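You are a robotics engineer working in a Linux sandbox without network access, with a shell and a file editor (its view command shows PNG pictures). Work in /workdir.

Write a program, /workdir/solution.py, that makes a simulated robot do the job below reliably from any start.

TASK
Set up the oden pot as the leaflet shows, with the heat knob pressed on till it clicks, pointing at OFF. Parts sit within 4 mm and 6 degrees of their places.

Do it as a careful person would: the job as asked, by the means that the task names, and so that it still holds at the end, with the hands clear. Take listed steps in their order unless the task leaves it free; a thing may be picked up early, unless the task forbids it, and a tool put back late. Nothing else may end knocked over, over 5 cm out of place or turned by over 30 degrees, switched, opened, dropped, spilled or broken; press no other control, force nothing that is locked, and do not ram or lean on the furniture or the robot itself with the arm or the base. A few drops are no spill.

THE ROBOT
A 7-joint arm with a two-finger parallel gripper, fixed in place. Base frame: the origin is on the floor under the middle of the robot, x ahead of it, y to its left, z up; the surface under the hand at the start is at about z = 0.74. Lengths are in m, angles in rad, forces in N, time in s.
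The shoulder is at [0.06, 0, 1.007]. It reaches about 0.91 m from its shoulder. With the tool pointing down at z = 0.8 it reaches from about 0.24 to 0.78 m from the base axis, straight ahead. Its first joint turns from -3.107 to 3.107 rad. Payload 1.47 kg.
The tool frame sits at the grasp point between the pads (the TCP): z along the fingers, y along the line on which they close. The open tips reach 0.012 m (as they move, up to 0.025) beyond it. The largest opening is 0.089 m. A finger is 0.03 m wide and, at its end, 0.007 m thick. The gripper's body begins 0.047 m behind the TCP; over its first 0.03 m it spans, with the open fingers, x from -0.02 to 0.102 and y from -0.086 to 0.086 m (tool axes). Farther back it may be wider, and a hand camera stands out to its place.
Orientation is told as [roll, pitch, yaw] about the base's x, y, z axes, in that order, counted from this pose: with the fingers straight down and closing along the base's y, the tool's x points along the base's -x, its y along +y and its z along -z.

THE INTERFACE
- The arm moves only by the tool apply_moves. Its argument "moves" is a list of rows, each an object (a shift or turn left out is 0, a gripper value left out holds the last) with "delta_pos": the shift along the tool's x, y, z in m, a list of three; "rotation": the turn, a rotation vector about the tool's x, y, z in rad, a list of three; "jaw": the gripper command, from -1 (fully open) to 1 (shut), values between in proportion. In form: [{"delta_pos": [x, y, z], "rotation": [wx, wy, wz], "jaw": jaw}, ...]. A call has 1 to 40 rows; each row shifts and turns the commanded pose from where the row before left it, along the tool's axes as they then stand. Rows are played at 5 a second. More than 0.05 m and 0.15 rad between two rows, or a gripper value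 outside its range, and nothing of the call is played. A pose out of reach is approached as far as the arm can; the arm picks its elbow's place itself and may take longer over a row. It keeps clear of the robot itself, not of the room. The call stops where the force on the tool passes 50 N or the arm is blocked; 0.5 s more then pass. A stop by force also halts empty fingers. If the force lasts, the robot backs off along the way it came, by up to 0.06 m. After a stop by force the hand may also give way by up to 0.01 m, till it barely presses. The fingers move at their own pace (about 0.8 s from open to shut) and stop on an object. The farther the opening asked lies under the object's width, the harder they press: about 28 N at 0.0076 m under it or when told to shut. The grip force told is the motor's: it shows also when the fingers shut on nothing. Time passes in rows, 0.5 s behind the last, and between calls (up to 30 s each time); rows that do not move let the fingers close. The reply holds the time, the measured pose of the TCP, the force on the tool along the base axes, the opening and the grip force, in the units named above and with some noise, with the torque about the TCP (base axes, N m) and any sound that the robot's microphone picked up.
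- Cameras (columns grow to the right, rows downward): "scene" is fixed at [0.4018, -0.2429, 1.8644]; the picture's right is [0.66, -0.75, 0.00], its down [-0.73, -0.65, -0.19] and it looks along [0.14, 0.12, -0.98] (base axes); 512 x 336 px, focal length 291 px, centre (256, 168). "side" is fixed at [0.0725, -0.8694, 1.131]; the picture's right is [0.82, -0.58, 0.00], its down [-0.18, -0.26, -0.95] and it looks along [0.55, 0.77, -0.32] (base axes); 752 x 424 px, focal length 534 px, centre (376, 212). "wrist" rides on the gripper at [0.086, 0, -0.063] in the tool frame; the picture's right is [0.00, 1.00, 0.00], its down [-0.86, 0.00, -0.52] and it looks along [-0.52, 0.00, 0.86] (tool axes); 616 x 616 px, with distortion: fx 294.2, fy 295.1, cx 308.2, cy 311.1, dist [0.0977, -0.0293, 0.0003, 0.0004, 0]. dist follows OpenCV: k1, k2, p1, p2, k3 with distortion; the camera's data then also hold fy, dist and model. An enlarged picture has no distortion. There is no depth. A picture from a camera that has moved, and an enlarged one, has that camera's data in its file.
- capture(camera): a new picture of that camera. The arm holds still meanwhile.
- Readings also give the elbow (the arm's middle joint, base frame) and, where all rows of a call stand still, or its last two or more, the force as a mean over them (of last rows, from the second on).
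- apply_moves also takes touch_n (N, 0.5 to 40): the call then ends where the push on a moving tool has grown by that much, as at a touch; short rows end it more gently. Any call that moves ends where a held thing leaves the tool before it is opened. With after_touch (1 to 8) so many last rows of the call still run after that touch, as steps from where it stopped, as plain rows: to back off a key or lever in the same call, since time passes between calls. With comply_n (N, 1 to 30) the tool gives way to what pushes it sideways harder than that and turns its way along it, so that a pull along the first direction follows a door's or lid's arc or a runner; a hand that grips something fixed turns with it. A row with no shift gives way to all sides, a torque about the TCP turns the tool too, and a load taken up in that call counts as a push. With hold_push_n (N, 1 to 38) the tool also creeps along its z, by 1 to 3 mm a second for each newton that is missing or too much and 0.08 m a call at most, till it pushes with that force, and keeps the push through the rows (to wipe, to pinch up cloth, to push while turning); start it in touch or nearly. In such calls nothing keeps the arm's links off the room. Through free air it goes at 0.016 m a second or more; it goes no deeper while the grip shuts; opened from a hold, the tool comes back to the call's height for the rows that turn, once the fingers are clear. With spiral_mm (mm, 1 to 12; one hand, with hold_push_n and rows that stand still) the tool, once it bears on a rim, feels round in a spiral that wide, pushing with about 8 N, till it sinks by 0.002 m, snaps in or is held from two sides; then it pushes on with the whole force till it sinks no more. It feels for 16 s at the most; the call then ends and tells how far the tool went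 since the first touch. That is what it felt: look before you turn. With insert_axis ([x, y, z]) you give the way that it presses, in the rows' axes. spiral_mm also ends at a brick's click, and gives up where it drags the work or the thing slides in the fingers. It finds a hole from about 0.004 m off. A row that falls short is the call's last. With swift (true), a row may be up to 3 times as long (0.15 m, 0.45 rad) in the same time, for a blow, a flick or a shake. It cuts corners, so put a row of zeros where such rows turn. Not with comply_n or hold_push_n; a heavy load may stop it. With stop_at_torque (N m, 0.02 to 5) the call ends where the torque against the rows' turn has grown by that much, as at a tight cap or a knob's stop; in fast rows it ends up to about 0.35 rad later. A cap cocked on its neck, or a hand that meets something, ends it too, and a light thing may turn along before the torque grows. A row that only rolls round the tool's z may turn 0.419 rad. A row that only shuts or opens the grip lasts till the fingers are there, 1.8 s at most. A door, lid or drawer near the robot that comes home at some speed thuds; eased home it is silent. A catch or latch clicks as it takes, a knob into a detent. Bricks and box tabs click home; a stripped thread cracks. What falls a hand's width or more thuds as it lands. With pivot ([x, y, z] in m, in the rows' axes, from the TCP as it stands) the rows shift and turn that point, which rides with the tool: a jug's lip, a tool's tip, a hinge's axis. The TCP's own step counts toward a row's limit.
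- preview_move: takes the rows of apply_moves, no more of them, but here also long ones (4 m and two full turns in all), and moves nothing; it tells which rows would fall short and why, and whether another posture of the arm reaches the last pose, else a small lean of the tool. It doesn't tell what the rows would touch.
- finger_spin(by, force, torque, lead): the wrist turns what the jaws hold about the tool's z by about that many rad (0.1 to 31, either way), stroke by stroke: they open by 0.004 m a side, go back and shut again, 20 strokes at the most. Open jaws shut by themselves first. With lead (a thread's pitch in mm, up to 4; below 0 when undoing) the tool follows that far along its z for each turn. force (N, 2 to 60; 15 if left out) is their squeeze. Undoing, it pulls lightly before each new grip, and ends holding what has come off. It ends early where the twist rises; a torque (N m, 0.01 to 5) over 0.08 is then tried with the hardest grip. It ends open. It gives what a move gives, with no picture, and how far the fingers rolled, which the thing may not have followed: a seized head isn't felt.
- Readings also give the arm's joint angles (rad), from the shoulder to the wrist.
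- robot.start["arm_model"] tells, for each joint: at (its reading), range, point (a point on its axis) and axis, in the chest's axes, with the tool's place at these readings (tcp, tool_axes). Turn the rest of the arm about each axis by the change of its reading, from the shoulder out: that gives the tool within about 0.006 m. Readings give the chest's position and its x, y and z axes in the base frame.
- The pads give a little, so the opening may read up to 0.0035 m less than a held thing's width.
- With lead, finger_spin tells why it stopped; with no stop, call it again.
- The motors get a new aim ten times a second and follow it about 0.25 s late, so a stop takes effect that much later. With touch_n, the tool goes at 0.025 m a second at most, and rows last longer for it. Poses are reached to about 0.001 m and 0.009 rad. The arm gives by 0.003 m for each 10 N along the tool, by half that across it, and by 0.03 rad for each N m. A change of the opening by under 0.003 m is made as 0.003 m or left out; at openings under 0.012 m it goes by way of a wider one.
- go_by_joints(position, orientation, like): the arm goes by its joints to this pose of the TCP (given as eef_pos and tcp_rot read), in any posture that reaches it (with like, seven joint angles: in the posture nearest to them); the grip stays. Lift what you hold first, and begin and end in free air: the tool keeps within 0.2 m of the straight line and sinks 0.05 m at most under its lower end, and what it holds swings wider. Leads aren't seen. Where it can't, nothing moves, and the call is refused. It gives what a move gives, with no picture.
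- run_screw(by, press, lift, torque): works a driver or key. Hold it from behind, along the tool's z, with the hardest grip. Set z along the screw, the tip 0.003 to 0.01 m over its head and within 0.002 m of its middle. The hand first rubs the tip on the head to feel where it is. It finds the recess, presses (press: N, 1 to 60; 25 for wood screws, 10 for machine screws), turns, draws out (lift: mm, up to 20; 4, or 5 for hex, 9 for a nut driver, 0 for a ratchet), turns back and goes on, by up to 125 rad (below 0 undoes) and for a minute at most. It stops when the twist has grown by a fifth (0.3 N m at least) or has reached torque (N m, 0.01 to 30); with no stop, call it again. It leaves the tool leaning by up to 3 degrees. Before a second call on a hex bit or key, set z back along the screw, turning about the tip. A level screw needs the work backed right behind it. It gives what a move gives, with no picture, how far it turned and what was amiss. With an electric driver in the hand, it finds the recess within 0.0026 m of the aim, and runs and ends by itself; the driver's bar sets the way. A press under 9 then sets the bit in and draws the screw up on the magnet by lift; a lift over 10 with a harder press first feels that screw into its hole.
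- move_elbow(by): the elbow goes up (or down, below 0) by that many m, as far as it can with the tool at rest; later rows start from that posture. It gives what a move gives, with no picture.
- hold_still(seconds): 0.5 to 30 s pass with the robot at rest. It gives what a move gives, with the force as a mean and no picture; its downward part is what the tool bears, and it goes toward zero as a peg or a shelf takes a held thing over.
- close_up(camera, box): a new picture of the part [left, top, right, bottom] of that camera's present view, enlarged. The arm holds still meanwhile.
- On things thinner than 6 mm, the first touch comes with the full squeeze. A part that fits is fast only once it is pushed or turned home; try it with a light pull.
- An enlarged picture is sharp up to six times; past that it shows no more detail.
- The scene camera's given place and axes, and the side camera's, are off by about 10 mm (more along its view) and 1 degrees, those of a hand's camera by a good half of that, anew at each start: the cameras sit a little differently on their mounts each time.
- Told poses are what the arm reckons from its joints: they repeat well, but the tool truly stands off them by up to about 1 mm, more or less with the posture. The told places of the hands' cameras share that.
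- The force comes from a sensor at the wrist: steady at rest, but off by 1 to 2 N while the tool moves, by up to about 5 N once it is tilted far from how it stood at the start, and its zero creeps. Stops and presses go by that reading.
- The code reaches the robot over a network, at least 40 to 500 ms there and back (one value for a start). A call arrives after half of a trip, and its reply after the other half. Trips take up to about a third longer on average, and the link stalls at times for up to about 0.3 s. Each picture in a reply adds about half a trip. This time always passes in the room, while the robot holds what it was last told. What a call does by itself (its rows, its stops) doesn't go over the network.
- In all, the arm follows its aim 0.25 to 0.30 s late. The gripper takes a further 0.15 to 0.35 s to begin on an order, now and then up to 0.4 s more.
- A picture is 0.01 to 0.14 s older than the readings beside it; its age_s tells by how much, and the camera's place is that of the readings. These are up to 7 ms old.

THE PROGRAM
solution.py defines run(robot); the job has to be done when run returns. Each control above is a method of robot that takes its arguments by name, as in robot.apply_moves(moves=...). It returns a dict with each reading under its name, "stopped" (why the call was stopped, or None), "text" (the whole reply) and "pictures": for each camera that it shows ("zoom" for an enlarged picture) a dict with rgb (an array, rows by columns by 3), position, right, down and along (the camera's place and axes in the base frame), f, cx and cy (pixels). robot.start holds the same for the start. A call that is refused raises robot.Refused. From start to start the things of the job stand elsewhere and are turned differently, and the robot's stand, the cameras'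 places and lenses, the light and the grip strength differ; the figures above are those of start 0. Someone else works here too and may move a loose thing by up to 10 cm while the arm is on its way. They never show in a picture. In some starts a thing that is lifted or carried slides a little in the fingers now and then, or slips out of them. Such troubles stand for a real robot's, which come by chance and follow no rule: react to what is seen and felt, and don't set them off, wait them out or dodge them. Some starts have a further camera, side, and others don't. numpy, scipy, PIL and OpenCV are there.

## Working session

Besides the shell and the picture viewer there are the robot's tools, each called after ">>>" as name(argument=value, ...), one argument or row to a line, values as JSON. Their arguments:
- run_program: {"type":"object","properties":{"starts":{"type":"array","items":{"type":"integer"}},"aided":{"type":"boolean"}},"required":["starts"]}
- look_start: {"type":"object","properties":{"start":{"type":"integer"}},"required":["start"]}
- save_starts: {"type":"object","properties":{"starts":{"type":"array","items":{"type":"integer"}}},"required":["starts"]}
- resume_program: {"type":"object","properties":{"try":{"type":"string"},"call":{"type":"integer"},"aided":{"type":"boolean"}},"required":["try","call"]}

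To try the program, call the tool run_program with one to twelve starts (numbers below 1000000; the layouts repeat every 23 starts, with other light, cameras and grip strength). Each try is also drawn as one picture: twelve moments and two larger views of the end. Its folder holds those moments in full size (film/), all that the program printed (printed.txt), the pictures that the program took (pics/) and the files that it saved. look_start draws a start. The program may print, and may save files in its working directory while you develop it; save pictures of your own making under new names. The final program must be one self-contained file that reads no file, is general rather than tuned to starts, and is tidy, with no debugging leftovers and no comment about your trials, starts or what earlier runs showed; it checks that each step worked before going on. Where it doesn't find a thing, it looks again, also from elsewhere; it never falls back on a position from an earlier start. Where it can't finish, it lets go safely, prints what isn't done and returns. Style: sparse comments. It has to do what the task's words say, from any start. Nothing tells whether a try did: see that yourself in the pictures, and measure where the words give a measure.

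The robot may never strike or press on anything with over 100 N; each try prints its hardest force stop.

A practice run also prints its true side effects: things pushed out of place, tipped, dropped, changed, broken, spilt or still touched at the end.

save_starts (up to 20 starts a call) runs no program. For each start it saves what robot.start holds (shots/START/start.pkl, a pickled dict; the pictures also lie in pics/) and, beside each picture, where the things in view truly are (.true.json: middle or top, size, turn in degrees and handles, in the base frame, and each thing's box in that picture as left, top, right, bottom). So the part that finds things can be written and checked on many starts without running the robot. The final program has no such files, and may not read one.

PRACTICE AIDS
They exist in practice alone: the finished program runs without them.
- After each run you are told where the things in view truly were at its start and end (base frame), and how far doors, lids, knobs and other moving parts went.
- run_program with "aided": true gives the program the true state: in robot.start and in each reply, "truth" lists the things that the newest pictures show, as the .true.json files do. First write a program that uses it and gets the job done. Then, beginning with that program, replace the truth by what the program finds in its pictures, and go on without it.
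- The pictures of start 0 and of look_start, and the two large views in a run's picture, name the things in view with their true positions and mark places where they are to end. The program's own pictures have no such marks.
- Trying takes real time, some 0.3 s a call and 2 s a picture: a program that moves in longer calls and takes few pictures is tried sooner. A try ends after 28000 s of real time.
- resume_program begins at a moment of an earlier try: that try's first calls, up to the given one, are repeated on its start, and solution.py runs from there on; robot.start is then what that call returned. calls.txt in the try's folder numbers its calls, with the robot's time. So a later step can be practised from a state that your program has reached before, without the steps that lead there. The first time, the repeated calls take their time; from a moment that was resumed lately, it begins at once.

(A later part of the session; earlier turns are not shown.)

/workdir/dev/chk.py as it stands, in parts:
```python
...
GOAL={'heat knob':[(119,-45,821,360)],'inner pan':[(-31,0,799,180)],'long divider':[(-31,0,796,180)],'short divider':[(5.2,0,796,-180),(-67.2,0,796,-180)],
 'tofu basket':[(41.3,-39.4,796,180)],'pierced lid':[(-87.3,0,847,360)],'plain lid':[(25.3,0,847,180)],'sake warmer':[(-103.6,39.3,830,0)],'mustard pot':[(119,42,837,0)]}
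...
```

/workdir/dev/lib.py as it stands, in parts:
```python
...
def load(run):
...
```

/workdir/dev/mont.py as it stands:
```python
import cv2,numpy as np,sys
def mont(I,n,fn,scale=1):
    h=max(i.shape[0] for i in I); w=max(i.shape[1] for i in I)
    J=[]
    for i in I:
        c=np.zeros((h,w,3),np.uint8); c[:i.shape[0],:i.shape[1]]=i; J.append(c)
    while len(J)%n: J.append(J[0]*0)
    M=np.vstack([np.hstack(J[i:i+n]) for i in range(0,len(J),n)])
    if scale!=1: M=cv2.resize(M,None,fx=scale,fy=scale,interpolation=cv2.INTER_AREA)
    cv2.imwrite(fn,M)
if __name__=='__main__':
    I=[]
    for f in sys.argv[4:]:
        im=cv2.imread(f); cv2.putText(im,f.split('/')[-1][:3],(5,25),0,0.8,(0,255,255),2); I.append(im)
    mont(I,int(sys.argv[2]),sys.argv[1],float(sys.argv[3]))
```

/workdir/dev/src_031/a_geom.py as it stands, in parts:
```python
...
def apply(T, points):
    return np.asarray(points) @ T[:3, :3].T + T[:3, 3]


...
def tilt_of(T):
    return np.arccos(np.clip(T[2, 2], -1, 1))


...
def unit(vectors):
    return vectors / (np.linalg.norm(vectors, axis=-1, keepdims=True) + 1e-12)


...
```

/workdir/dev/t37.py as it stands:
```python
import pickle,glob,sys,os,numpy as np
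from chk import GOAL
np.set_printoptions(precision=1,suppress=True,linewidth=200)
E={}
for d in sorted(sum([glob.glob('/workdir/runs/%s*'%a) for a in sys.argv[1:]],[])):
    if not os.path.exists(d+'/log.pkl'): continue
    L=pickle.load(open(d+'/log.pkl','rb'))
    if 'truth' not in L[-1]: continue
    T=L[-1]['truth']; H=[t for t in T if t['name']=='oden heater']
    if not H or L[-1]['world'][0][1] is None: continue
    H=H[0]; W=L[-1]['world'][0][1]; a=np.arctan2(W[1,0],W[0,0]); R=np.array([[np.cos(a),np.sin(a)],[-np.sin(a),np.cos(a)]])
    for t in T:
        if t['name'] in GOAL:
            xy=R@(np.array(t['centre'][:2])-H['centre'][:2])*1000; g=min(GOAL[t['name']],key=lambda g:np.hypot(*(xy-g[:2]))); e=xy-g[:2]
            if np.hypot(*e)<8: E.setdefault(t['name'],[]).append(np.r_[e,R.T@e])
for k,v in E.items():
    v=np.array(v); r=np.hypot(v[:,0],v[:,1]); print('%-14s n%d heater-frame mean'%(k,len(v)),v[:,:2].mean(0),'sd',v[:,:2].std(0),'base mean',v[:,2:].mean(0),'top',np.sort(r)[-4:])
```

```bash
cd /workdir/dev; cat src/e_plan.py src/f_find.py
```

```text
# ---------------------------------------------------------------- planning

class Relief:
    """The height of everything on the table, swollen by a margin."""
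    CELL, ORIGIN, SHAPE = 0.002, np.array([-0.3, -1.0]), (1000, 750)

    def __init__(self, things, margin, floor=TABLE):
        self.heights = np.full(self.SHAPE, floor, np.float32)
        for pose, solid in [(thing.pose, solid) for thing in things for solid in thing.kind.solids]:
            corners, mask = apply(pose, solid.corners), np.zeros(self.SHAPE, np.uint8)
            cv2.fillConvexPoly(mask, cv2.convexHull(np.round((corners[:, :2] - self.ORIGIN) / self.CELL).astype(np.int32)), 1)
            left, top, width, height = cv2.boundingRect(mask)
            window = np.s_[top:top + height, left:left + width]
            y, x = np.mgrid[window] * self.CELL + self.ORIGIN[::-1, None, None]
            roof = np.full(x.shape, corners[:, 2].max())
            for a, b, c, d in solid.planes @ inverse(pose):
                if c > 0.3:
                    roof = np.minimum(roof, -(a * x + b * y + d) / c)
            self.heights[window] = np.maximum(self.heights[window], roof * mask[window])
        size = 2 * int(round(margin / self.CELL)) + 1
        self.heights = cv2.dilate(self.heights, cv2.getStructuringElement(cv2.MORPH_ELLIPSE, (size, size)))

    def under(self, points):
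        cells = np.clip(np.round((points[..., :2] - self.ORIGIN) / self.CELL).astype(int), 0, np.array(self.SHAPE[::-1]) - 1)
        return self.heights[cells[..., 1], cells[..., 0]]

    def gap(self, points):
        """The least height of the points over what lies under them."""
        return (points[..., 2] - self.under(points)).min(-1)


# hold: the thing's pose in the tool's frame; sag: how much lower than that it may hang.
Grasp = namedtuple('Grasp', 'cost grip tool hold sag', defaults=(0.0,))
Push = namedtuple('Push', 'shift first last drag')
SHUT = Grip(0, 0, None, 0, 0, 0)
SHUT_HAND = np.vstack([PALM] + [solid.skin(0.005) for solid in finger_solids(0)])


def grasp_in(grip, heading, tilt, roll):
    """The tool's pose in the frame of a grip; a tilt raises the camera's side."""
    flat, sign = about_z(heading), np.copysign(0.015, tilt)
    R = flat @ turn([roll, 0, 0]) @ turn([0, -tilt, 0]) @ DOWN
    depth = grip.width / 125 * np.sin(tilt) ** 2 - np.cos(tilt) ** 2
    corner = np.array([grip.x, grip.y, grip.floor]) * MM + flat @ [sign * depth, 0.012 * roll, 0]
    return frame(corner + R @ [sign, 0, -tip_reach(grip.width * MM)], R)


def grasps(thing, rough):
    """Ways to take a thing, the most natural first."""
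    kind, pose, found = thing.kind, thing.pose, []
    fallen, rolls = tilt_of(pose) > 0.2, [0.0]
    if kind in (LONG, SHORT) and tilt_of(pose) < 0.1:
        pose, rolls = upright(*pose[:3, 3], yaw_of(pose)), [0.0, 0.035, -0.035, 0.07, -0.07]
    for grip in kind.grips:
        base = pose @ kind.rolled(grip.side)
        pinch = grip.side % PI > 0
        if (grip.rough and not rough) or base[2, 2] < (0.93 if pinch else -0.5):
            continue
        tilts = np.arange(5) / 10 if not rough else [0.0] if pinch else np.arange(-16, 17) / 10 if fallen else np.arange(11) / 10
        if grip.across is not None:
            headings = grip.across + np.array([PI, -PI]) / 2
        elif tilt_of(base) > 0.2:
            headings = np.arctan2(base[2, 1], base[2, 0]) + np.add.outer([0, PI], np.arange(-3, 4) * 0.12).ravel()
        else:
            headings = to_polar(base @ frame(R=DOWN))[1] - yaw_of(base) + np.arange(24) * PI / 12
        skews = np.linspace(-grip.slack, grip.slack, 7) if grip.slack else [0.0]
        pivot = frame(np.array([grip.x, grip.y, 0]) * MM)
        for heading, tilt, roll, skew in product(headings, tilts, rolls, skews):
            tool = base @ pivot @ frame(R=about_z(skew)) @ inverse(pivot) @ grasp_in(grip, heading, tilt, roll)
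            hold = inverse(kind.rolled(grip.side) @ grasp_in(grip, heading, tilt, 0.0))
            x, y, z = apply(hold, kind.skin).T
            if tool[2, 2] > 0.05 or np.any((z < -0.043) & (x > -0.05) & (x < 0.11) & (abs(y) < 0.09)):
                continue
            swing = abs(to_polar(tool)[5])
            cost = abs(tilt) + np.arccos(-tool[2, 2].clip(-1, 1)) + 5 * abs(roll) + abs(skew) + abs(grip.x) / 60
            cost += abs(tool[2, 1]) * kind.round
            if swing < 2.7 and not any(np.allclose(hold, failed) for failed in thing.failed_holds):
                found.append(Grasp(cost + 0.03 * swing ** 3 + grip.rough, grip, tool, hold))
    return sorted(found, key=lambda grasp: grasp.cost)


def way_out(tool):
    """The direction in which open fingers leave what is between them."""
    slope = tool[2, 1]
    return UP if abs(slope) < 0.09 else unit(UP - slope * tool[:3, 1]) if abs(slope) < 0.5 else -tool[:3, 2]


class Planner:
    """Checks hand poses against the things round one thing; patience bounds the work spent on that."""

    def __init__(self, arm, others, margin, patience):
        self.arm, self.fingers, self.patience = arm, {}, patience
        self.tight, self.roomy = Relief(others, margin), Relief(others, 0.01)

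    def strain(self, tool, grip):
        """What it costs to have the hand at a pose, opening and closing; None where it cannot be there."""
        if grip not in self.fingers:
            self.fingers[grip] = np.vstack([solid.skin(0.005) for width in (grip.width, grip.opening)
                                            for solid in finger_solids(width * MM)])
        way = way_out(tool)
        path = [tool] if way is UP else [shifted(tool, *(way * back)) for back in (0, 0.017, 0.034, 0.05)]
        for T in path:
            if T[2, 2] > 0.05 or self.roomy.gap(apply(T, PALM)) < 0.005 or self.tight.gap(apply(T, self.fingers[grip])) < 0.001:
                return None
        self.patience -= 1
        joints = self.arm.solve(tool) if self.patience > 0 else None
        if joints is None or self.arm.solve(shifted(path[-1], z=0.015)) is None:
            return None
        if self.roomy.gap(self.arm.link_points(joints)) < 0.005:
            return None
        return 0.03 * abs(joints[6]) ** 3 + 4 * max(joints[3] - 2.7, 0) + 0.3 * (self.roomy.gap(apply(tool, self.fingers[grip])) < 0.001)

    def transfer(self, thing, places, rough=False, limit=np.inf):
        """The best grasp and the place among those given that it can bring the thing to; limit bounds the taking's cost."""
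        best, self.patience = (np.inf, None, None), self.patience - (30 if rough else 1)
        for grasp in grasps(thing, rough) if self.patience > 0 else []:
            if grasp.cost >= min(best[0], limit) or self.patience <= 0:
                break
            pick = self.strain(grasp.tool, grasp.grip)
            if pick is None or grasp.cost + pick >= limit:
                continue
            for place in places(grasp):
                put = self.strain(place @ inverse(grasp.hold), grasp.grip)
                if put is not None and grasp.cost + pick + put < best[0]:
                    best = (grasp.cost + pick + put, grasp, place)
        return best[1:]

    def pushes(self, thing):
        """Ways to slide a thing along without meeting another."""
        skin = apply(inverse(thing.kind.middle), thing.kind.skin)
        points = apply(thing.pose @ thing.kind.middle, skin * np.maximum(1 - 0.005 / skin.max(0), 0))
        outline = Relief([thing], 0.006, floor=0)
        axis = thing.pose[:3, 2 if thing.kind.round else 0]
        least, found = min(self.tight.gap(points), 0) - 0.002, []
        plate = thing.kind in (LONG, SHORT) and abs(thing.pose[2, 1]) > 0.8
        for angle, length in product(np.arctan2(axis[1], axis[0]) + np.arange(8) * PI / 4, (0.02, 0.04, 0.07, 0.11)):
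            way, aside = about_z(angle).T[:2]
            if self.tight.gap(points + along(0 * way, length * way, 0.004)[:, None]).min() > least:
                flats, middle, shift = [about_z(angle + twist) for twist in np.arange(4) * PI / 2], points.mean(0), length * way
                drags = (self.drag(middle + ahead * axis * np.sign(axis @ way), shift, turn(lean * aside) @ flat @ DOWN)
                         for lean, ahead, flat in product((0, 0.3, 0.6), (0, 0.03, 0.055), flats) if plate)
                shoves = (self.shove(thing, outline, middle + offset * aside, shift, flat) for offset, flat in product((0, 0.01, -0.01), flats))
                found += islice((push for push in chain(drags, shoves) if push and not repeats(push, thing.past_pushes)), 1)
        return found

    def drag(self, spot, shift, R):
        """The fingertips bear on a plate and draw it along."""
        first = frame(spot - R[:, 2] * tip_reach(0), R)
        first = shifted(first, z=spot[2] + 0.0015 - apply(first, SHUT_HAND)[:, 2].min())
        if all(self.strain(shifted(first, *step), SHUT) is not None for step in along(0 * shift, shift, 0.02)):
            return Push(shift, first, shifted(first, *shift), True)
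        return None

    def shove(self, thing, outline, spot, shift, flat):
        """The fingertips push from behind, as low as they can, along a line through a spot."""
        way = unit(shift)
        for lean in np.arange(0, 1.1, 0.2):
            R = from_polar(to_polar(frame(spot, flat @ DOWN)) - [0, 0, 0, 0, lean, 0])[:3, :3]
            first = frame(spot - R[:, 2] * tip_reach(0), R)
            first = shifted(first, z=TABLE - apply(first, SHUT_HAND)[:, 2].min())
            while outline.gap(apply(first, SHUT_HAND)) < 0:
                first = shifted(first, *(-0.003 * way))
            steps = along(0 * way, shift + 0.016 * way, 0.004)
            first = shifted(first, z=0.0012 - self.tight.gap(apply(first, SHUT_HAND) + steps[:, None]).min())
            for step in steps[:5]:
                if thing.meets(apply(first, SHUT_HAND) + step):
                    last = shifted(first, *(step + shift))
                    if all(self.strain(T, SHUT) is not None for T in (first, last)):
                        return Push(shift, first, last, False)
                    break
        return None


def repeats(push, past):
    return sum(unit(push.shift) @ unit(old.shift) > 0.9 and np.linalg.norm((push.first - old.first)[:3, 3]) < 0.015 for old in past) > 1


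def variants(kind, pose):
    """The poses that count as the same for a thing of this kind."""
    return [pose @ frame(R=about_z(a)) for a in np.arange(0, 2 * PI - 0.01, kind.period or PI / 6)]


# ---------------------------------------------------------------- searching

def shades(view):
    """Warmth, greenness and brightness of each pixel."""
    red, green, blue = np.log(view.image ** 2 + 4).transpose(2, 0, 1)
    return np.dstack([red - blue, green - (red + blue) / 2, (red + green + blue) / 3])


def table_shade(views):
    """The table is the bluest thing in sight."""
    pixels = np.vstack([shades(view)[:400:4, ::4].reshape(-1, 3) for view in views])
    return np.median(pixels[pixels[:, 0] < np.percentile(pixels[:, 0], 15) + 0.07], axis=0)


class Clues:
    """The colours and edges in a picture that the known things do not explain."""
    COARSE = 4

    def __init__(self, view, table):
        self.view = view
        shade = shades(view)
        bare = abs(shade[..., 0] - table[0]) < 0.07
        shade -= np.float32([*table[:2], np.median(shade[..., 2][bare]) if bare.mean() > 0.02 else table[2]])
        outside = ((np.maximum(np.float32(low) - shade, shade - np.float32(high)) / np.float32([0.1, 0.03, 0.25])).max(2)
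                   for low, high in COLOURS.values())
        self.all_colours = np.dstack([(100 - 200 * distance.clip(0, 1)).astype(np.int8) for distance in outside])
        dx, dy = [cv2.Sobel(view.image, cv2.CV_32F, *order) * 12.5 for order in ((1, 0), (0, 1))]
        self.all_edges = cv2.Canny(dx.astype(np.int16), dy.astype(np.int16), 16, 32, L2gradient=True) > 0
        self.course = (np.arctan2(2 * (dx * dy).sum(2), (dx * dx - dy * dy).sum(2)) / 2 + PI / 2) * BINS / PI

    def besides(self, others):
        """Sets aside what these things and the hand hide or explain."""
        view, step = self.view, self.COARSE
        columns, rows = np.meshgrid(*[np.arange(step / 2, size + step / 2, step) for size in view.size])
        rays = (np.c_[columns.ravel(), rows.ravel(), np.ones(rows.size)] @ np.linalg.inv(view.lens).T).astype(np.float32)
        self.colours, edges = self.all_colours.copy(), self.all_edges.astype(np.uint8)
        self.depth = np.where(rows > 0.92 * view.size[1], 0, np.inf)
        for thing in [None] + list(others):
            pose, solids = (thing.pose, thing.kind.solids) if thing else (view.tool, finger_solids(view.width))
            camera = (inverse(pose) @ view.camera()).astype(np.float32)
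            depth = np.min([solid.distances(camera[:3, 3], rays @ camera[:3, :3].T) for solid in solids], axis=0)
            depth = cv2.erode(depth.reshape(rows.shape), np.ones((1, 1) if thing else (5, 5)))
            self.depth = np.minimum(self.depth, depth)
            if thing and np.isfinite(depth).any():
                covered = np.isfinite(depth).repeat(step, 0).repeat(step, 1)[:view.size[1], :view.size[0]]
                for tint in set(thing.kind.tints):
                    self.colours[covered, tint] = np.minimum(self.colours[covered, tint], 0)
                shown = view.shown(thing.kind, pose, [other for other in others if other is not thing])
                ends = view.project(apply(pose, shown[:, None, :3] + np.array([[-0.003], [0.003]]) * shown[:, None, 3:6]))
                cv2.polylines(edges, list(ends.round().astype(np.int32)), False, 0, 3)
        near = [(edges > 0) & (abs(wrap(self.course - k - 0.5, BINS)) < 1.0) for k in range(BINS)]
        self.gaps = np.dstack([cv2.convertScaleAbs(cv2.distanceTransform((~mask).astype(np.uint8), cv2.DIST_L2, 3), alpha=3)
                               for mask in near])
        return self

    def locate(self, rows, poses):
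        """Pixel, depth and visibility of model points, for many poses at once."""
        matrices = (self.view.matrix() @ poses).astype(np.float32)
        x, y, depth = (matrices[:, :, :3] @ rows[:, :3].T.astype(np.float32) + matrices[:, :, 3:]).transpose(1, 0, 2)
        depth = np.maximum(depth, 0.01)
        x, y, (width, height) = x / depth, y / depth, self.view.size
        column, row = (x + 0.5).clip(0, width - 1).astype(int), (y + 0.5).clip(0, height - 1).astype(int)
        eyes = np.einsum('nji,nj->ni', poses[:, :3, :3], self.view.camera()[:3, 3] - poses[:, :3, 3])
        seen = (x > 2) & (x < width - 3) & (y > 2) & (y < height - 3) & facing(rows, eyes)
        return matrices, x, y, column, row, depth, seen & (depth < self.depth[row // self.COARSE, column // self.COARSE] + 0.004)

    def bare(self, spots):
        """Which of these points show the table."""
        *_, column, row, _, seen = self.locate(np.c_[spots, np.tile(dots([(0, 0)], 0)[0, 3:], (len(spots), 1))], np.eye(4)[None])
        return (seen & (self.colours[row, column, 0] > 50))[0]

    def colour_score(self, kind, poses):
        if not len(kind.paint):
            return np.zeros(len(poses))
        *_, column, row, _, seen = self.locate(kind.paint, poses)
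        votes = self.colours[row, column, kind.tints] * seen / 100
        means = np.array([votes[:, group].sum(1) / (0.7 * seen[:, group].sum(1) + 0.3 * group.sum())
                          for tint in set(kind.tints) for group in [kind.tints == tint]])
        return (means.mean(0) + means.min(0)) / 2

    def edge_score(self, kind, poses, slack, count):
        sketch = kind.sketch[:count]
        matrices, x, y, column, row, depth, seen = self.locate(sketch, poses)
        dx, dy, dz = (matrices[:, :, :3] @ sketch[:, 3:6].T.astype(np.float32)).transpose(1, 0, 2)
        course = np.floor(np.arctan2(dy - y * dz, dx - x * dz) * (BINS / PI)).astype(int) % BINS
        hits = np.exp(-(self.gaps[row, column, course] / (3.6 + 3 * slack * self.view.lens[0, 0] / depth)) ** 2)
        return ((hits - 0.35) * seen).sum(1) / (0.65 * (0.7 * seen.sum(1) + 0.15 * len(sketch)))


def score(kind, poses, clues, slack, count=200):
    """How well poses agree with the pictures, by colour and by so many edge points."""
    return np.concatenate([sum(0.5 * clue.colour_score(kind, part) + clue.edge_score(kind, part, slack, count) for clue in clues)
                           for part in np.array_split(poses, len(poses) * count // 200000 + 1)])


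def uprights(kind, spots, yaws=None):
    """Poses on the spots, turned every way."""
    if yaws is None:
        yaws = np.arange(0, kind.period or 0.01, min(0.3, 0.016 / kind.radius))
    poses = np.tile([upright(0, 0, 0, yaw) for yaw in yaws], (len(spots), 1, 1))
    poses[:, :3, 3] = np.repeat(spots, len(yaws), axis=0)
    return poses


def tumbled(kind, spots, yaw, relief):
    """Poses in which a thing may have come to rest over the spots."""
    def sometimes(share, spread):
        return RANDOM.normal(0, spread, count) * (RANDOM.random(count) < share)

    count, poses = len(spots), np.tile(np.eye(4, dtype=np.float32), (len(spots), 1, 1))
    roll = RANDOM.integers(0, kind.sides + 1, count) * PI / 2 + sometimes(0.5, 0.5 if kind.sides else 0.25)
    yaws = yaw + RANDOM.integers(0, 2, count) * PI + sometimes(0.8, 0.1) + sometimes(0.6, PI)
    spin = RANDOM.uniform(0, 2 * PI, count) if kind.round else RANDOM.integers(0, 1 + (kind is BASKET), count) * PI / 2
    turns = Rotation.from_euler('xyz', np.c_[roll, sometimes(0.3, 0.25), yaws]) * Rotation.from_rotvec(np.outer(spin, UP))
    poses[:, :3, :3] = turns.as_matrix()
    poses[:, :2, 3] = spots - poses[:, :2, 2] * kind.height / 2
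    feelers = np.c_[kind.skin, np.ones(len(kind.skin))][RANDOM.permutation(len(kind.skin))[:100]].astype(np.float32)
    for part in np.array_split(poses, count // 3000 + 1):
        part[:, 2, 3] = -relief.gap(feelers @ part[:, :3].transpose(0, 2, 1))
    return poses


def leaders(kind, poses, scores, count):
    """The best poses that differ from each other."""
    order = np.argsort(-scores)[:40 * count]
    marks = np.einsum('nij,mj->nmi', poses[order, :3], [[kind.radius / 2, 0, 0, 1], [0, 0, kind.height, 1]]).reshape(-1, 6)
    free, kept = np.ones(len(order), bool), []
    while free.any() and len(kept) < count:
        kept.append(free.argmax())
        free &= np.linalg.norm(marks - marks[kept[-1]], axis=1) > 0.012
    return poses[order[kept]]


def search(kind, poses, clues, pivot, loose, step, count):
    """Sifts rough poses and shakes the best ones into place. loose marks how they may move about the pivot."""
    if len(poses) > 20000:
        poses = poses[np.argsort(-score(kind, poses, clues, 1.5 * step, 40))[:20000]]
    poses = leaders(kind, poses, score(kind, poses, clues, step), count)
    sizes = np.abs(apply(inverse(pivot), kind.skin)).max(0)
    sway = loose * np.r_[1, 1, 1, 1 / np.maximum(sizes[[[1, 2], [0, 2], [0, 1]]].max(1), 0.025)]
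    for slack in np.geomspace(step, 0.001, 8 if loose.sum() < 6 else 16):
        shakes = RANDOM.normal(size=(len(poses), 60, 6)) * RANDOM.uniform(0.2, 1, (len(poses), 60, 1)) * slack * sway
        shakes[:, 0] = 0
        tries = (poses @ pivot)[:, None] @ nudges(shakes) @ inverse(pivot)
        scores = score(kind, tries.reshape(-1, 4, 4), clues, slack).reshape(-1, 60)
        poses = tries[np.arange(len(poses)), scores.argmax(1)]
    return [straight(pose) for pose in leaders(kind, poses, scores.max(1), 4)]


def nudges(steps):
    moves = np.tile(np.eye(4), steps.shape[:-1] + (1, 1))
    moves[..., :3, :3] = Rotation.from_rotvec(steps[..., 3:].reshape(-1, 3)).as_matrix().reshape(moves[..., :3, :3].shape)
    moves[..., :3, 3] = steps[..., :3]
    return moves


def rested(kind, pose, relief):
    """The pose laid level on what is under it; None if it leans, or if nothing is known to bear it."""
    up = pose[2, :3]
    ways = np.array([UP, -UP, unit(up * [1, 1, 0])] if kind.round else [*np.eye(3), *-np.eye(3)])
    way = ways[np.argmax(ways @ up)]
    if way @ up < np.cos(0.13):
        return None
    twist = unit(np.cross(way, up)) * np.arccos(min(way @ up, 1))
    pose = pose @ kind.middle @ frame(R=turn(twist)) @ inverse(kind.middle)
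    points = apply(pose, np.vstack([solid.skin(0.004) for solid in kind.solids]))
    foot = points[:, 2].min()
    heights = relief.under(points[points[:, 2] < foot + 0.001])
    heights = heights[abs(heights - foot) < 0.006]
    return shifted(pose, z=float(heights.max()) - foot) if len(heights) else None


class Match(namedtuple('Match', 'score quality pose')):
    """score sums up the views' colours and edges; quality is the share of the edges that fit exactly."""

    def merit(self):
        return min(self.score, 4 * self.quality) + 2 * self.quality


NOTHING = Match(0, 0, None)
LEVEL = np.array([0.02, 0.02, 1e-5, 1e-5, 1e-5, 0.3])
SLOTTED = np.array([0.02, 0.001, 0.0005, 0.07, 0.002, 0.01])
FREE = np.array([0.02, 0.02, 0.02, 0.3, 0.3, 0.3])


def match(kind, poses, views, others, table, spreads=LEVEL, step=0.008, count=24):
    """The best pose for a thing in the views, beginning from rough ones."""
    def fitted(pose, axes=None, freedom=spreads):
        pose, quality = fit(kind, pose, views, others, (pose @ pivot if axes is None else axes, freedom))
        return Match(score(kind, pose[None], clues, 0.0007)[0], quality, pose)

    clues, loose = [view.clues(table).besides(others) for view in views], spreads > np.repeat([0.001, 0.015], 3)
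    pivot = kind.middle if loose.all() else np.eye(4)
    best = max(map(fitted, search(kind, poses, clues, pivot, loose, step, count)), key=Match.merit)
    if best.quality < 0.8:
        near = [best.pose @ frame(sign * 0.003 * way) for way in np.eye(3)[loose[:3]] for sign in (1, -1)]
        best = max([best, *map(fitted, near)], key=Match.merit)
    if loose.all():
        if kind.sides == 2:
            best = max(best, fitted(best.pose @ kind.rolled(PI)), key=Match.merit)
        level = rested(kind, best.pose, Relief(others, 0))
        if level is not None:
            level = fitted(level, frame((level @ pivot)[:3, 3]), LEVEL)
            best = level if level.quality > best.quality - 0.06 else best
    return best


def scatter(kind, pose, reach, step=0.006):
    """Poses on a level grid round a pose, turned every way."""
    offsets = np.arange(-reach, reach + 1e-6, step)
    spots = pose[:3, 3] + [[x, y, 0] for x in offsets for y in offsets]
    return uprights(kind, spots, None if kind.period else [0.0]) @ frame(R=about_z(yaw_of(pose)))


def finger_offset(view):
    """How far the two fingers seem to lie to one side of the tool's middle."""
    half, tip, offsets = view.width / MM / 2 + 7.3, tip_reach(view.width) / MM, []
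    for y in (half, -half):
        edges = stroke((15, y, tip - 14), (15, y, tip - 6), UP, UP, 1)
        sight = Sight(view, edges[:, :3], *view.trace(edges, view.tool, 0.004))
        offsets.append(np.median(-misses(sight, view.tool)[0] / sight.planes[:, 0]))
    return np.mean(offsets)


def fit_mount(pose, wide, enlarged, table):
    """Corrects the camera's mount until all views agree about the heater. Gives the heater's match."""
    sights, spreads = [], np.r_[[0.007] * 3, [0.012] * 3]
    for view in wide:
        found = match(HEATER, scatter(HEATER, pose, 0.024, 0.012), [view], [], table, FREE * [1, 1, 1, 0.04, 0.04, 1], count=6)
        if found.quality > 0.5:
            sights += sights_of(HEATER, found.pose, [view], [], 0.001)
    if len(sights) < 3:
        return Match(0, 0, pose)
    for span in (0.1, 0.03, 0.01, 0.003):
        pose = adjust(pose, sights, pose, (pose, LEVEL), span, spreads)
    pose, quality = fit(HEATER, pose, enlarged, [], (pose, LEVEL), spans=(0.003, 0.002, 0.001, 0.001), mount_freedom=spreads)
    # This swings the line of sight onto the fingers, about a point as far off as the heater was.
    wide[0].mount += np.clip(np.median([finger_offset(view) for view in wide]), -0.0015, 0.0015) * np.array([-1.6, 0, 0, 0, 5.3, 0])
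    return Match(len(sights), quality, pose)
```

```bash
cd /workdir/dev; python t37.py 028 029 030 031 032 033; cat t40.py; python t40.py 030 031 032 033 2>&1 | tail -40
```

```text
inner pan      n33 heater-frame mean [-0.2 -0.4] sd [1.  1.3] base mean [0.6 0.2] top [2.3 2.6 3.  3.1]
heat knob      n33 heater-frame mean [-0.   0.1] sd [0.4 0.5] base mean [ 0.2 -0.2] top [1.1 1.1 1.2 1.2]
long divider   n32 heater-frame mean [-0.2 -0.4] sd [1.3 1.5] base mean [1.  0.3] top [2.9 2.9 3.1 3.4]
short divider  n64 heater-frame mean [-0.2 -0.5] sd [1.2 1.6] base mean [0.9 0.2] top [3.3 3.5 3.9 4. ]
tofu basket    n30 heater-frame mean [ 0.4 -0. ] sd [1.  2.2] base mean [1.2 0.2] top [3.2 3.8 4.7 7.6]
pierced lid    n29 heater-frame mean [ 0.1 -0.2] sd [1.2 1.3] base mean [ 1.1 -0. ] top [2.5 2.6 3.1 3.2]
plain lid      n29 heater-frame mean [-0.4 -0.1] sd [1.  1.3] base mean [0.8 0.1] top [2.4 2.4 3.1 4.3]
sake warmer    n29 heater-frame mean [ 0.  -0.2] sd [1.1 1.5] base mean [ 1.2 -0.5] top [2.7 2.8 3.3 4.4]
mustard pot    n29 heater-frame mean [0.2 0.1] sd [0.8 0.8] base mean [ 0.6 -0.2] top [1.6 1.8 2.  2.1]
from lib import *
np.set_printoptions(precision=2,suppress=True,linewidth=200)
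# differential error pan-heater at the pan's own check, for several ways of fitting
out={}
runs=[os.path.basename(d) for d in sorted(glob.glob('/workdir/runs/03*')+glob.glob('/workdir/runs/029*')) if os.path.exists(d+'/log.pkl')]
D=[]
for run in runs:
    P=load(run)
    for i,e in enumerate(P):
        nt=[n for n in e.get('notes',[]) if n[0].startswith('check') and n[1]=='inner pan']
        if nt and P[i-2]['call']=='capture':
            c=P[i-2]; T={t['name']:t for t in c['truth']}
            H=[n for n in P[i-1].get('notes',[]) if n[0]=='pot']
            if not H: continue
            h,p=H[0][3][2],nt[0][3][2]
            al=np.array(c['pic']['along']); rt=unit(np.array(c['pic']['right'])[:2]); ah=np.array([-rt[1],rt[0]])*np.sign(al[:2]@[-rt[1],rt[0]])
            true=np.array(T['inner pan']['centre'][:2])-T['oden heater']['centre'][:2]
            d=((p-h)[:2,3]-true)*1000; eye=np.array(c['pic']['position'])-apply(h,[0,0,.07])
            D.append((run,i,ah,rt,true)); out.setdefault('now',[]).append([d@ah,d@rt])
            print(run,i,'diff ahead,right',np.array([d@ah,d@rt]),'eye',np.array([eye[:2]@ah,eye[:2]@rt,eye[2]]))
pickle.dump(D,open('D.pkl','wb'))
for k,v in out.items(): print(k,len(v),np.mean(v,0),np.std(v,0))
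029_start230 31 diff ahead,right [0.37 0.34] eye [-0.11  0.    0.36]
029_start230 35 diff ahead,right [1.22 0.58] eye [-0.11  0.    0.36]
029_start231 33 diff ahead,right [0.89 0.43] eye [-0.11 -0.    0.36]
029_start232 31 diff ahead,right [0.28 0.48] eye [-0.11  0.    0.36]
029_start236 33 diff ahead,right [-0.11 -0.37] eye [-0.11 -0.    0.36]
029_start237 33 diff ahead,right [1.1  0.55] eye [-0.11 -0.    0.36]
029_start238 33 diff ahead,right [ 0.58 -0.03] eye [-0.11  0.    0.36]
030_start236 33 diff ahead,right [ 0.01 -0.77] eye [-0.11 -0.    0.36]
030_start240 31 diff ahead,right [-0.03  0.83] eye [-0.11  0.    0.36]
030_start240 35 diff ahead,right [0.29 0.64] eye [-0.11  0.    0.36]
030_start241 35 diff ahead,right [-0.6  -0.15] eye [-0.11 -0.    0.36]
030_start242 31 diff ahead,right [ 0.65 -0.23] eye [-0.11  0.    0.36]
030_start243 31 diff ahead,right [0.96 0.37] eye [-0.11  0.    0.36]
031_start245 35 diff ahead,right [1.77 0.92] eye [-0.11  0.    0.36]
031_start247 33 diff ahead,right [0.24 1.01] eye [-0.11  0.    0.36]
031_start248 43 diff ahead,right [-0.08 -0.38] eye [-0.11  0.    0.36]
031_start249 31 diff ahead,right [0.4  0.97] eye [-0.11  0.    0.36]
032_start246 39 diff ahead,right [0.76 0.59] eye [-0.11 -0.    0.36]
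032_start246 43 diff ahead,right [0.93 0.03] eye [-0.11  0.    0.36]
032_start249 31 diff ahead,right [-0.04  0.74] eye [-0.11 -0.    0.36]
032_start249 35 diff ahead,right [0.67 0.42] eye [-0.11  0.    0.36]
032_start250 33 diff ahead,right [ 0.26 -0.08] eye [-0.11 -0.    0.36]
032_start251 63 diff ahead,right [0.11 0.44] eye [-0.11 -0.    0.36]
032_start252 33 diff ahead,right [0.77 0.81] eye [-0.11  0.    0.36]
032_start253 31 diff ahead,right [ 1.14 -0.96] eye [-0.11 -0.    0.36]
033_start246 36 diff ahead,right [0.28 0.63] eye [-0.11 -0.    0.36]
033_start249 31 diff ahead,right [0.89 0.51] eye [-0.11 -0.    0.36]
033_start252 33 diff ahead,right [ 0.5  -0.01] eye [-0.11  0.    0.36]
033_start254 35 diff ahead,right [-0.43 -0.22] eye [-0.11  0.    0.36]
033_start254 39 diff ahead,right [-0.52  0.23] eye [-0.11 -0.    0.36]
033_start257 31 diff ahead,right [ 0.86 -0.26] eye [-0.11 -0.    0.36]
033_start257 35 diff ahead,right [ 0.42 -0.51] eye [-0.11  0.    0.36]
033_start260 35 diff ahead,right [0.83 1.13] eye [-0.11  0.    0.36]
now 33 [0.47 0.26] [0.53 0.52]
```

```bash
cd /workdir/dev; cat > t41.py <<'E'
import pickle,glob,sys,os,numpy as np
from chk import GOAL
np.set_printoptions(precision=1,suppress=True,linewidth=220)
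def errs(T,a):
    H=[t for t in T if t['name']=='oden heater']
    if not H: return {}
    H=H[0]; R=np.array([[np.cos(a),np.sin(a)],[-np.sin(a),np.cos(a)]]); o={}
    for t in T:
        if t['name'] in GOAL:
            xy=R@(np.array(t['centre'][:2])-H['centre'][:2])*1000; g=min(GOAL[t['name']],key=lambda g:np.hypot(*(xy-g[:2]))); e=xy-g[:2]
            if np.hypot(*e)<8: o[t['name']+('+' if g[0]>0 else '-')*(t['name']=='short divider')]=e
    return o
for d in sorted(sum([glob.glob('/workdir/runs/%s*'%a) for a in sys.argv[1:]],[])):
    if not os.path.exists(d+'/log.pkl'): continue
    L=pickle.load(open(d+'/log.pkl','rb')); last=None; row=[]
    for e in L:
        if e['call']=='capture' and 'truth' in e and e['world'][0][1] is not None: last=e
        for n in e.get('notes',[]):
            if n[0].startswith('check') and last and n[1]!='heat knob':
                W=last['world'][0][1]; o=errs(last['truth'],np.arctan2(W[1,0],W[0,0]))
                if 'inner pan' in o: row.append('%s %+.1f %+.1f'%(n[1][:2],*o['inner pan']))
    print(d.split('/')[-1],' | '.join(row))
    W=L[-1]['world'][0][1]; o=errs(L[-1]['truth'],np.arctan2(W[1,0],W[0,0]))
    print('      end',' | '.join('%s %+.1f %+.1f'%(k[:3]+k[-1]*(k[-1] in '+-'),*v) for k,v in o.items()))
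E
python t41.py 031 032 033
```

```text
031_start245 in -0.3 -1.7 | lo +1.9 -1.8 | sh +1.9 -1.6 | sh +1.9 -1.6 | to +1.9 -2.0 | to +1.9 -1.8 | pi +1.9 -1.7 | pl +1.0 -2.1 | sa +1.0 -2.1 | sa +1.0 -2.1 | mu +1.0 -2.4
      end inn +1.0 -2.1 | lon +1.0 -2.1 | sho- +1.1 -2.1 | sho+ +0.8 -2.1 | tof +0.5 -1.0 | pie +0.7 -0.9 | pla +0.7 -1.4 | sak -0.2 -0.7 | mus +0.8 +0.3 | hea -0.2 -0.0
031_start246 Traceback (most recent call last):
  File "/workdir/dev/t41.py", line 23, in <module>
    W=L[-1]['world'][0][1]; o=errs(L[-1]['truth'],np.arctan2(W[1,0],W[0,0]))
                                                             ~^^^^^
TypeError: 'NoneType' object is not subscriptable
```

```bash
cd /workdir/dev; sed -i "s/^    print(d.split('\/')\[-1\],' | '.join(row))/    if L[-1]['world'][0][1] is None: continue\n&/" t41.py; python t41.py 031 032 033
```

```text
031_start245 in -0.3 -1.7 | lo +1.9 -1.8 | sh +1.9 -1.6 | sh +1.9 -1.6 | to +1.9 -2.0 | to +1.9 -1.8 | pi +1.9 -1.7 | pl +1.0 -2.1 | sa +1.0 -2.1 | sa +1.0 -2.1 | mu +1.0 -2.4
      end inn +1.0 -2.1 | lon +1.0 -2.1 | sho- +1.1 -2.1 | sho+ +0.8 -2.1 | tof +0.5 -1.0 | pie +0.7 -0.9 | pla +0.7 -1.4 | sak -0.2 -0.7 | mus +0.8 +0.3 | hea -0.2 -0.0
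031_start247 in -1.6 -0.1 | lo -1.6 -0.2 | sh -0.8 -1.4 | sh -0.9 -2.2 | to -0.9 -2.5 | pi -0.9 -2.3 | pl -0.9 -2.5 | sa -0.9 -2.3 | mu -0.9 -2.4
      end inn -0.9 -2.5 | lon -0.9 -2.5 | sho- -0.4 -3.2 | sho+ -1.6 -2.7 | tof -1.8 -1.1 | pie -0.2 -0.7 | pla -2.1 -1.1 | sak -1.0 +0.6 | mus -1.7 +1.2 | hea +0.1 +0.5
031_start248 in +1.0 +0.2 | lo +1.0 +0.3 | sh -2.0 +1.5 | sh -1.0 -0.8 | to -1.0 -0.8 | pi -1.0 -0.7 | pl -1.0 -0.8 | pl -1.0 -0.7 | sa -1.0 -0.7 | mu -1.0 -1.0
      end inn -1.0 -1.0 | lon +0.0 -1.0 | sho- +0.2 -0.0 | sho+ -1.2 +0.0 | tof +0.7 -0.6 | pie +0.3 -0.1 | pla -0.3 +0.0 | sak -0.4 -0.4 | mus -1.0 +0.1 | hea +0.0 +1.1
031_start249 in -1.6 -0.2 | lo -1.6 -0.2 | sh -1.5 -1.4 | sh -1.5 -1.6
      end inn -1.5 -1.7 | lon -2.3 -1.0 | sho- -2.3 -0.9 | sho+ -2.3 -1.1 | hea -0.4 +0.1
032_start246 in +1.9 -1.0 | in -0.0 -0.4 | lo +0.9 -0.8 | sh +1.3 +0.1 | sh +0.7 +1.3 | to +0.7 +1.5 | pi +0.7 +1.4 | pl +0.7 +1.3 | sa +0.7 +1.5 | sa +0.7 +1.5 | mu +0.7 +1.3
      end inn +0.7 +1.3 | lon +0.7 +1.3 | sho- +0.8 +1.6 | sho+ +0.5 +1.1 | tof +0.4 -1.1 | pie +1.6 +1.1 | pla +0.3 +0.3 | sak +0.8 -0.2 | mus +0.3 +0.1 | hea +0.8 -0.2
032_start249 in -2.4 +0.3 | in -1.0 +0.6 | lo -1.0 +0.6 | sh -1.0 +0.5 | sh -1.0 +0.5
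      end inn -1.0 +0.5 | lon -1.0 +0.5 | sho- -0.3 -0.1 | sho+ -1.0 +0.4 | hea -0.4 +0.2
032_start250 in -0.0 -0.0 | lo -0.0 +0.0 | sh -0.0 -0.1 | sh -0.0 -0.0 | to -0.0 +0.0 | pi -0.0 -0.0 | pl -0.0 +0.0 | sa -0.0 -0.0 | mu -0.0 +0.2
      end inn -0.0 -0.0 | lon -0.0 -0.0 | sho- -0.8 -1.3 | sho+ -0.2 -0.8 | tof +1.0 -0.2 | pie +1.2 +0.1 | pla -0.3 -0.2 | sak +1.3 -0.7 | mus -0.4 +1.0 | hea +0.6 -0.0
032_start251 in -1.1 -0.0 | lo -1.1 -0.1 | sh -1.1 -0.1 | sh -1.1 -0.2 | to -1.1 -0.2 | pi -1.1 -0.2 | pi -1.1 -0.1 | pl -1.1 -0.2 | sa -1.1 -0.2 | mu -1.1 -0.3
      end inn -1.1 -0.2 | lon -2.1 -0.1 | sho- -2.0 -1.1 | sho+ -2.3 -1.2 | tof -0.5 +0.0 | pie -0.8 +0.0 | pla -1.2 +0.6 | sak +0.7 +0.6 | mus +0.6 +0.2 | hea -0.4 +0.2
032_start252 in +0.9 -0.2 | lo +0.9 -0.1 | sh +0.9 -0.1 | sh +0.9 -0.1 | to +0.9 -0.3 | pi +0.9 -0.1 | pl +1.9 -1.0 | pl +1.9 -1.0 | sa +1.9 -1.0 | mu +2.0 -1.1
      end inn +1.9 -1.0 | lon +2.1 -2.0 | sho- +2.0 -1.7 | sho+ +2.1 -2.3 | tof +1.2 -2.4 | pie +1.1 -2.9 | pla -0.1 -0.4 | sak +0.3 -2.8 | mus +1.2 +0.7 | hea +0.3 +0.1
032_start253 in -2.0 -1.0 | lo -2.0 -1.1 | sh -2.0 -1.1 | sh -2.0 -1.1 | to -2.0 -1.1 | to -2.0 -1.0 | pi -2.0 -1.1 | pl -2.0 -1.1 | sa -2.0 -1.1 | sa -2.0 -1.0 | mu -2.0 -1.0
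      end inn -2.0 -1.0 | lon -2.0 -2.0 | sho- -1.9 -2.4 | sho+ -1.9 -2.7 | tof -1.4 -1.1 | pie -1.0 -1.1 | pla -2.1 -0.9 | sak -1.4 -0.8 | mus -1.3 -1.0 | hea -0.3 -0.3
033_start246 in +0.3 +0.3 | lo -0.6 +0.9 | sh +0.3 +0.5 | sh -1.0 -0.2 | to -1.0 -0.1 | pi -1.0 -0.0 | pl -1.0 -0.2 | sa -1.0 -0.0 | mu -1.0 -0.3
      end inn -1.0 -0.2 | lon -1.0 -0.2 | sho- -0.2 -1.2 | sho+ -0.2 -0.8 | tof +0.4 -1.2 | pie +0.6 -1.6 | pla -0.0 -0.6 | sak +0.7 -3.2 | mus +1.3 -0.4 | hea +0.7 -0.4
033_start249 in -1.0 +0.5 | lo -1.0 +0.5 | sh -1.0 +0.4 | sh -1.0 +0.4 | to -1.0 +0.5 | pi -1.0 +0.5 | pl -1.0 +0.4 | sa -1.0 +0.6 | sa -1.0 +0.4 | mu -1.0 +0.4
      end inn -1.0 +0.4 | lon -1.0 +0.4 | sho- -0.4 +1.2 | sho+ -1.0 +0.4 | tof -0.6 +0.7 | pie -0.8 -0.0 | pla -1.2 +0.9 | sak -0.5 +1.0 | mus +0.4 +0.9 | hea -0.3 +0.4
033_start252 in -0.1 +0.0 | lo -0.1 +0.1 | sh -0.1 +0.2 | sh -0.1 +0.1 | to -0.1 -0.0 | pi -0.1 +0.1 | pl -0.1 +0.1 | sa -0.1 +0.1 | mu -0.1 -0.0
      end inn -0.1 +0.1 | lon +0.9 +0.2 | sho- +0.8 +0.8 | sho+ +0.8 +0.6 | tof +1.6 -0.8 | pie +1.0 -1.0 | pla -0.0 -1.7 | sak +0.6 -0.7 | mus +0.7 -0.7 | hea -0.3 -0.2
033_start254 in +0.8 +1.0 | in -0.4 -0.1 | lo -0.4 -0.3 | sh -0.4 -0.1 | sh -0.4 -0.1 | to -0.4 -0.4 | pi -0.4 -0.3 | pl -0.4 -0.1 | sa -0.4 -0.3 | sa -0.4 -0.4 | mu -0.4 -0.3
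      end inn -0.4 -0.4 | lon -0.4 -0.4 | sho- -0.7 -1.0 | sho+ -1.1 +0.4 | tof +0.5 +0.8 | pie -0.7 -0.1 | pla -1.1 -0.6 | sak +0.4 +1.3 | mus -0.5 +0.1 | hea -0.2 +1.1
033_start257 in -1.1 +2.2 | in -0.0 -0.0 | lo -0.0 -0.0 | sh -0.0 -0.1 | sh -0.0 -0.1 | to -0.0 -0.1 | to -0.0 -0.1 | pi -0.0 -0.1 | pl -0.0 -0.0 | sa -0.0 -0.1 | sa -0.0 -0.1 | mu -0.0 -0.3
      end inn -0.0 -0.1 | lon -0.0 -0.1 | sho- +0.2 -0.3 | sho+ -1.2 +0.1 | tof +0.1 -0.2 | pie +1.2 +1.0 | pla -0.3 -0.1 | sak +1.1 +1.1 | mus +0.6 +1.2 | hea +0.6 +0.2
033_start260 in +0.8 -1.1 | lo +0.8 -1.3 | sh +0.8 -1.4 | sh +0.8 -1.3 | to +0.8 -1.3 | pi +0.8 -1.3 | pl +0.8 -1.5 | sa +0.8 -1.3 | sa +0.8 -1.3 | mu +0.8 -1.3
      end inn +0.8 -1.3 | lon +0.8 -1.3 | sho- +0.5 -1.7 | sho+ +0.1 -1.1 | tof +1.4 -0.7 | pie +1.3 -2.1 | pla +0.2 -0.5 | sak +1.4 -1.7 | mus +1.7 -1.2 | hea -0.3 +0.1
```

```bash
cd /workdir/dev; cat lib.py | head -40; cat > t42.py <<'E'
from lib import *
np.set_printoptions(precision=2,suppress=True,linewidth=200)
O={}
for d in sorted(glob.glob('/workdir/runs/03[0-3]*')):
    if not os.path.exists(d+'/log.pkl'): continue
    L=pickle.load(open(d+'/log.pkl','rb')); cap=None; pend=None
    for i,e in enumerate(L):
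        if e['call']=='capture' and 'truth' in e: cap=e
        for n in e.get('notes',[]):
            if n[0]=='pot' and cap is not None and n[3][1]>.4:
                H=[t for t in cap['truth'] if t['name']=='oden heater']
                if not H: continue
                R=Rotation.from_euler('xyz',cap['arm']['tcp_rot']).as_matrix()@np.diag([-1.,1,-1]); a=unit(-R[:2,0]); M=np.array([a,[-a[1],a[0]]])
                err=(n[3][2][:2,3]-H[0]['centre'][:2])*1000
                O.setdefault('heater '+('held' if 'hold' in cap else 'inspect'),[]).append(np.r_[M@err,err])
            if n[0] in('confirm','hold','measure') or n[0].startswith('check'):
                if cap is None or n[3] is None or n[3][2] is None or n[3][1]<.5: continue
                c=[t for t in cap['truth'] if t['name']==n[1]]
                if not c: continue
                P=n[3][2]; 
                if tilt_of(P)>.1: continue
                t=min(c,key=lambda t:np.linalg.norm(P[:2,3]-t['centre'][:2]))
                err=(apply(P,[0,0,t['size'][2]/2])[:2]-t['centre'][:2])*1000
                if np.abs(err).max()>4: continue
                R=Rotation.from_euler('xyz',cap['arm']['tcp_rot']).as_matrix()@np.diag([-1.,1,-1]); a=unit(-R[:2,0]); M=np.array([a,[-a[1],a[0]]])
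                O.setdefault(n[1]+' '+n[0].split()[0],[]).append(np.r_[M@err,err])
for k,v in sorted(O.items()): v=np.array(v); print('%-26s n%3d'%(k,len(v)),'tool ahead,left',v[:,:2].mean(0),v[:,:2].std(0),'base',v[:,2:].mean(0),v[:,2:].std(0))
E
python t42.py
```

```text
import pickle,glob,os,sys,types,json,time
import cv2,numpy as np
sys.path.insert(0,'/workdir/dev')
from mont import mont
SRC=[f for f in sorted(os.listdir('/workdir/dev/src')) if f[0] in 'abcdefg' and f.endswith('.py')]+['z_aid.py']
for f in SRC: exec(compile(open('/workdir/dev/src/'+f).read(),f,'exec'))
def load(run):
    d='/workdir/runs/'+run; L=pickle.load(open(d+'/log.pkl','rb'))
    F=sorted([f for f in glob.glob(d+'/pics/*.png') if not os.path.basename(f).startswith('000')],key=lambda f:int(os.path.basename(f).split('_')[0]))
    P=[e for e in L if 'pic' in e]; F=F[-len(P):]; assert len(P)==len(F),(len(P),len(F))
    last=None
    for i,(e,f) in enumerate(zip(P,F)):
        e['file']=f; e['i']=i
        if e['call']=='capture': last=e
        elif 'truth' in last: e['truth']=last['truth']
        if 'hold' in last: e['hold']=last['hold']
    return P
def tool_of(a): return frame(a['eef_pos'],Rotation.from_euler('xyz',a['tcp_rot']).as_matrix()@np.diag([-1.,1,-1]))
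def view(e,mount):
    p=dict(e['pic'],rgb=cv2.imread(e['file'])[:,:,::-1].copy()); return View(p,mount,tool_of(e['arm']),e['arm']['width'])
def im(e,txt=None):
    a=cv2.imread(e['file']); cv2.putText(a,txt or '%d %s'%(e['i'],e['tag']),(5,20),0,.6,(0,255,255),2); return a
def show(I,n,s=1,f='a'): mont(I,n,f'/workdir/pics/{f}.png',s)
KINDS=[HEATER,STAND,KNOB,PAN,LONG,SHORT,BASKET,PIERCED,PLAIN,WARMER,MUSTARD]
def resting(pose,z=1e-5,tilt=1e-5): return pose,np.array([.02,.02,z,tilt,tilt,.3])
def draw(v,kind,pose,others=(),img=None,col=(0,255,0)):
    img=v.rgb[:,:,::-1].copy() if img is None else img
    for u in v.project(apply(pose,v.shown(kind,pose,others)[:,:3])): cv2.circle(img,(int(u[0]*16),int(u[1]*16)),18,col,-1,cv2.LINE_AA,4)
    return img
def rectify(v,T,x0,x1,z0,z1,res,y=0,ax=(0,2)):
    a,b=np.meshgrid(np.arange(x0,x1,res)+res/2,np.arange(z1,z0,-res)-res/2); X=np.full(a.shape+(3,),float(y)); X[...,ax[0]]=a; X[...,ax[1]]=b
    u=v.project(apply(T,X*MM)).astype(np.float32); im=cv2.remap(v.rgb,u[...,0],u[...,1],cv2.INTER_LINEAR)[:,:,::-1].copy()
    k=10 if res<.6 else 50
    for x in range(int(np.ceil(x0/k))*k,int(x1),k):
        cv2.line(im,(int((x-x0)/res),0),(int((x-x0)/res),6),(0,255,255),1); cv2.putText(im,str(x),(int((x-x0)/res)-8,16),0,.33,(0,255,255),1)
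    for z in range(int(np.ceil(z0/k))*k,int(z1),k):
        cv2.line(im,(0,int((z1-z)/res)),(6,int((z1-z)/res)),(0,255,255),1); cv2.putText(im,str(z),(8,int((z1-z)/res)+4),0,.33,(0,255,255),1)
    return im
divider stand measure      n  1 tool ahead,left [1.13 1.17] [0. 0.] base [-1.07 -1.23] [0. 0.]
heat knob check            n 42 tool ahead,left [0.04 0.1 ] [0.86 0.79] base [ 0.1  -0.11] [0.81 0.83]
heat knob confirm          n 22 tool ahead,left [0.72 0.4 ] [0.52 0.39] base [-0.49 -0.06] [0.66 0.65]
heat knob hold             n 22 tool ahead,left [ 0.94 -0.03] [0.58 0.41] base [-0.23  0.11] [0.65 0.94]
heat knob measure          n 22 tool ahead,left [0.23 0.22] [0.52 0.58] base [-0.32 -0.  ] [0.64 0.44]
heater held                n188 tool ahead,left [-0.14  0.09] [0.77 0.69] base [ 0.29 -0.07] [0.73 0.69]
heater inspect             n263 tool ahead,left [-0.38 -0.01] [0.79 0.88] base [ 0.51 -0.14] [0.78 0.8 ]
inner pan check            n 26 tool ahead,left [-0.07  0.09] [0.58 0.7 ] base [ 0.13 -0.14] [0.69 0.56]
inner pan confirm          n 28 tool ahead,left [0.15 0.09] [0.68 0.45] base [ 0.02 -0.26] [0.58 0.55]
inner pan measure          n 24 tool ahead,left [0.15 0.21] [0.44 0.66] base [ 0.04 -0.33] [0.51 0.57]
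long divider check         n 21 tool ahead,left [ 0.21 -0.05] [0.72 0.76] base [0.03 0.06] [0.72 0.79]
long divider confirm       n 18 tool ahead,left [0.32 0.3 ] [0.72 0.58] base [ 0.25 -0.34] [0.63 0.68]
long divider measure       n 20 tool ahead,left [0.1 0.1] [0.55 0.66] base [-0.07 -0.1 ] [0.59 0.63]
mustard pot check          n 19 tool ahead,left [0.11 0.18] [0.48 0.69] base [ 0.02 -0.07] [0.64 0.57]
mustard pot confirm        n 30 tool ahead,left [0.46 0.31] [0.4  0.61] base [-0.57  0.03] [0.52 0.48]
mustard pot hold           n 28 tool ahead,left [0.78 0.1 ] [0.55 0.45] base [-0.34  0.14] [0.65 0.74]
mustard pot measure        n 35 tool ahead,left [0.27 0.25] [0.44 0.71] base [-0.39 -0.04] [0.65 0.52]
pierced lid check          n 21 tool ahead,left [0.23 0.15] [0.81 0.68] base [ 0.1 -0.3] [0.74 0.74]
pierced lid confirm        n 25 tool ahead,left [0.37 0.13] [0.53 0.51] base [-0.12 -0.02] [0.6  0.57]
pierced lid hold           n 22 tool ahead,left [0.32 0.  ] [0.47 0.38] base [-0.14  0.01] [0.51 0.44]
pierced lid measure        n 25 tool ahead,left [0.05 0.08] [0.64 0.54] base [-0.07 -0.02] [0.62 0.57]
plain lid check            n 22 tool ahead,left [0.11 0.22] [0.72 0.62] base [-0.07 -0.22] [0.75 0.59]
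plain lid confirm          n 24 tool ahead,left [0.16 0.33] [0.54 0.67] base [-0.32 -0.27] [0.69 0.47]
plain lid hold             n 20 tool ahead,left [0.25 0.07] [0.43 0.53] base [-0.32 -0.17] [0.47 0.42]
plain lid measure          n 21 tool ahead,left [0.05 0.26] [0.46 0.8 ] base [-0.19 -0.17] [0.66 0.65]
sake warmer check          n 29 tool ahead,left [ 0.33 -0.09] [0.62 0.83] base [-0.07  0.05] [0.76 0.78]
sake warmer confirm        n 31 tool ahead,left [0.56 0.13] [0.37 0.52] base [-0.54 -0.06] [0.42 0.52]
sake warmer hold           n 21 tool ahead,left [1.11 0.18] [0.93 0.48] base [-0.75  0.25] [0.89 0.98]
sake warmer measure        n 29 tool ahead,left [0.21 0.08] [0.32 0.53] base [-0.24 -0.03] [0.31 0.53]
short divider check        n 37 tool ahead,left [0.26 0.24] [1.11 0.68] base [-0.11 -0.21] [1.03 0.85]
short divider confirm      n 34 tool ahead,left [0.11 0.09] [0.5  0.41] base [ 0.04 -0.2 ] [0.41 0.48]
short divider measure      n 37 tool ahead,left [0.11 0.02] [0.56 0.49] base [-0.04 -0.02] [0.51 0.56]
tofu basket check          n 24 tool ahead,left [0.28 0.18] [0.86 0.92] base [ 0.05 -0.23] [0.78 1.02]
tofu basket confirm        n 34 tool ahead,left [0.53 0.02] [0.64 0.51] base [-0.3   0.21] [0.64 0.63]
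tofu basket measure        n 53 tool ahead,left [0.14 0.2 ] [0.55 0.58] base [-0.14 -0.03] [0.61 0.56]
```

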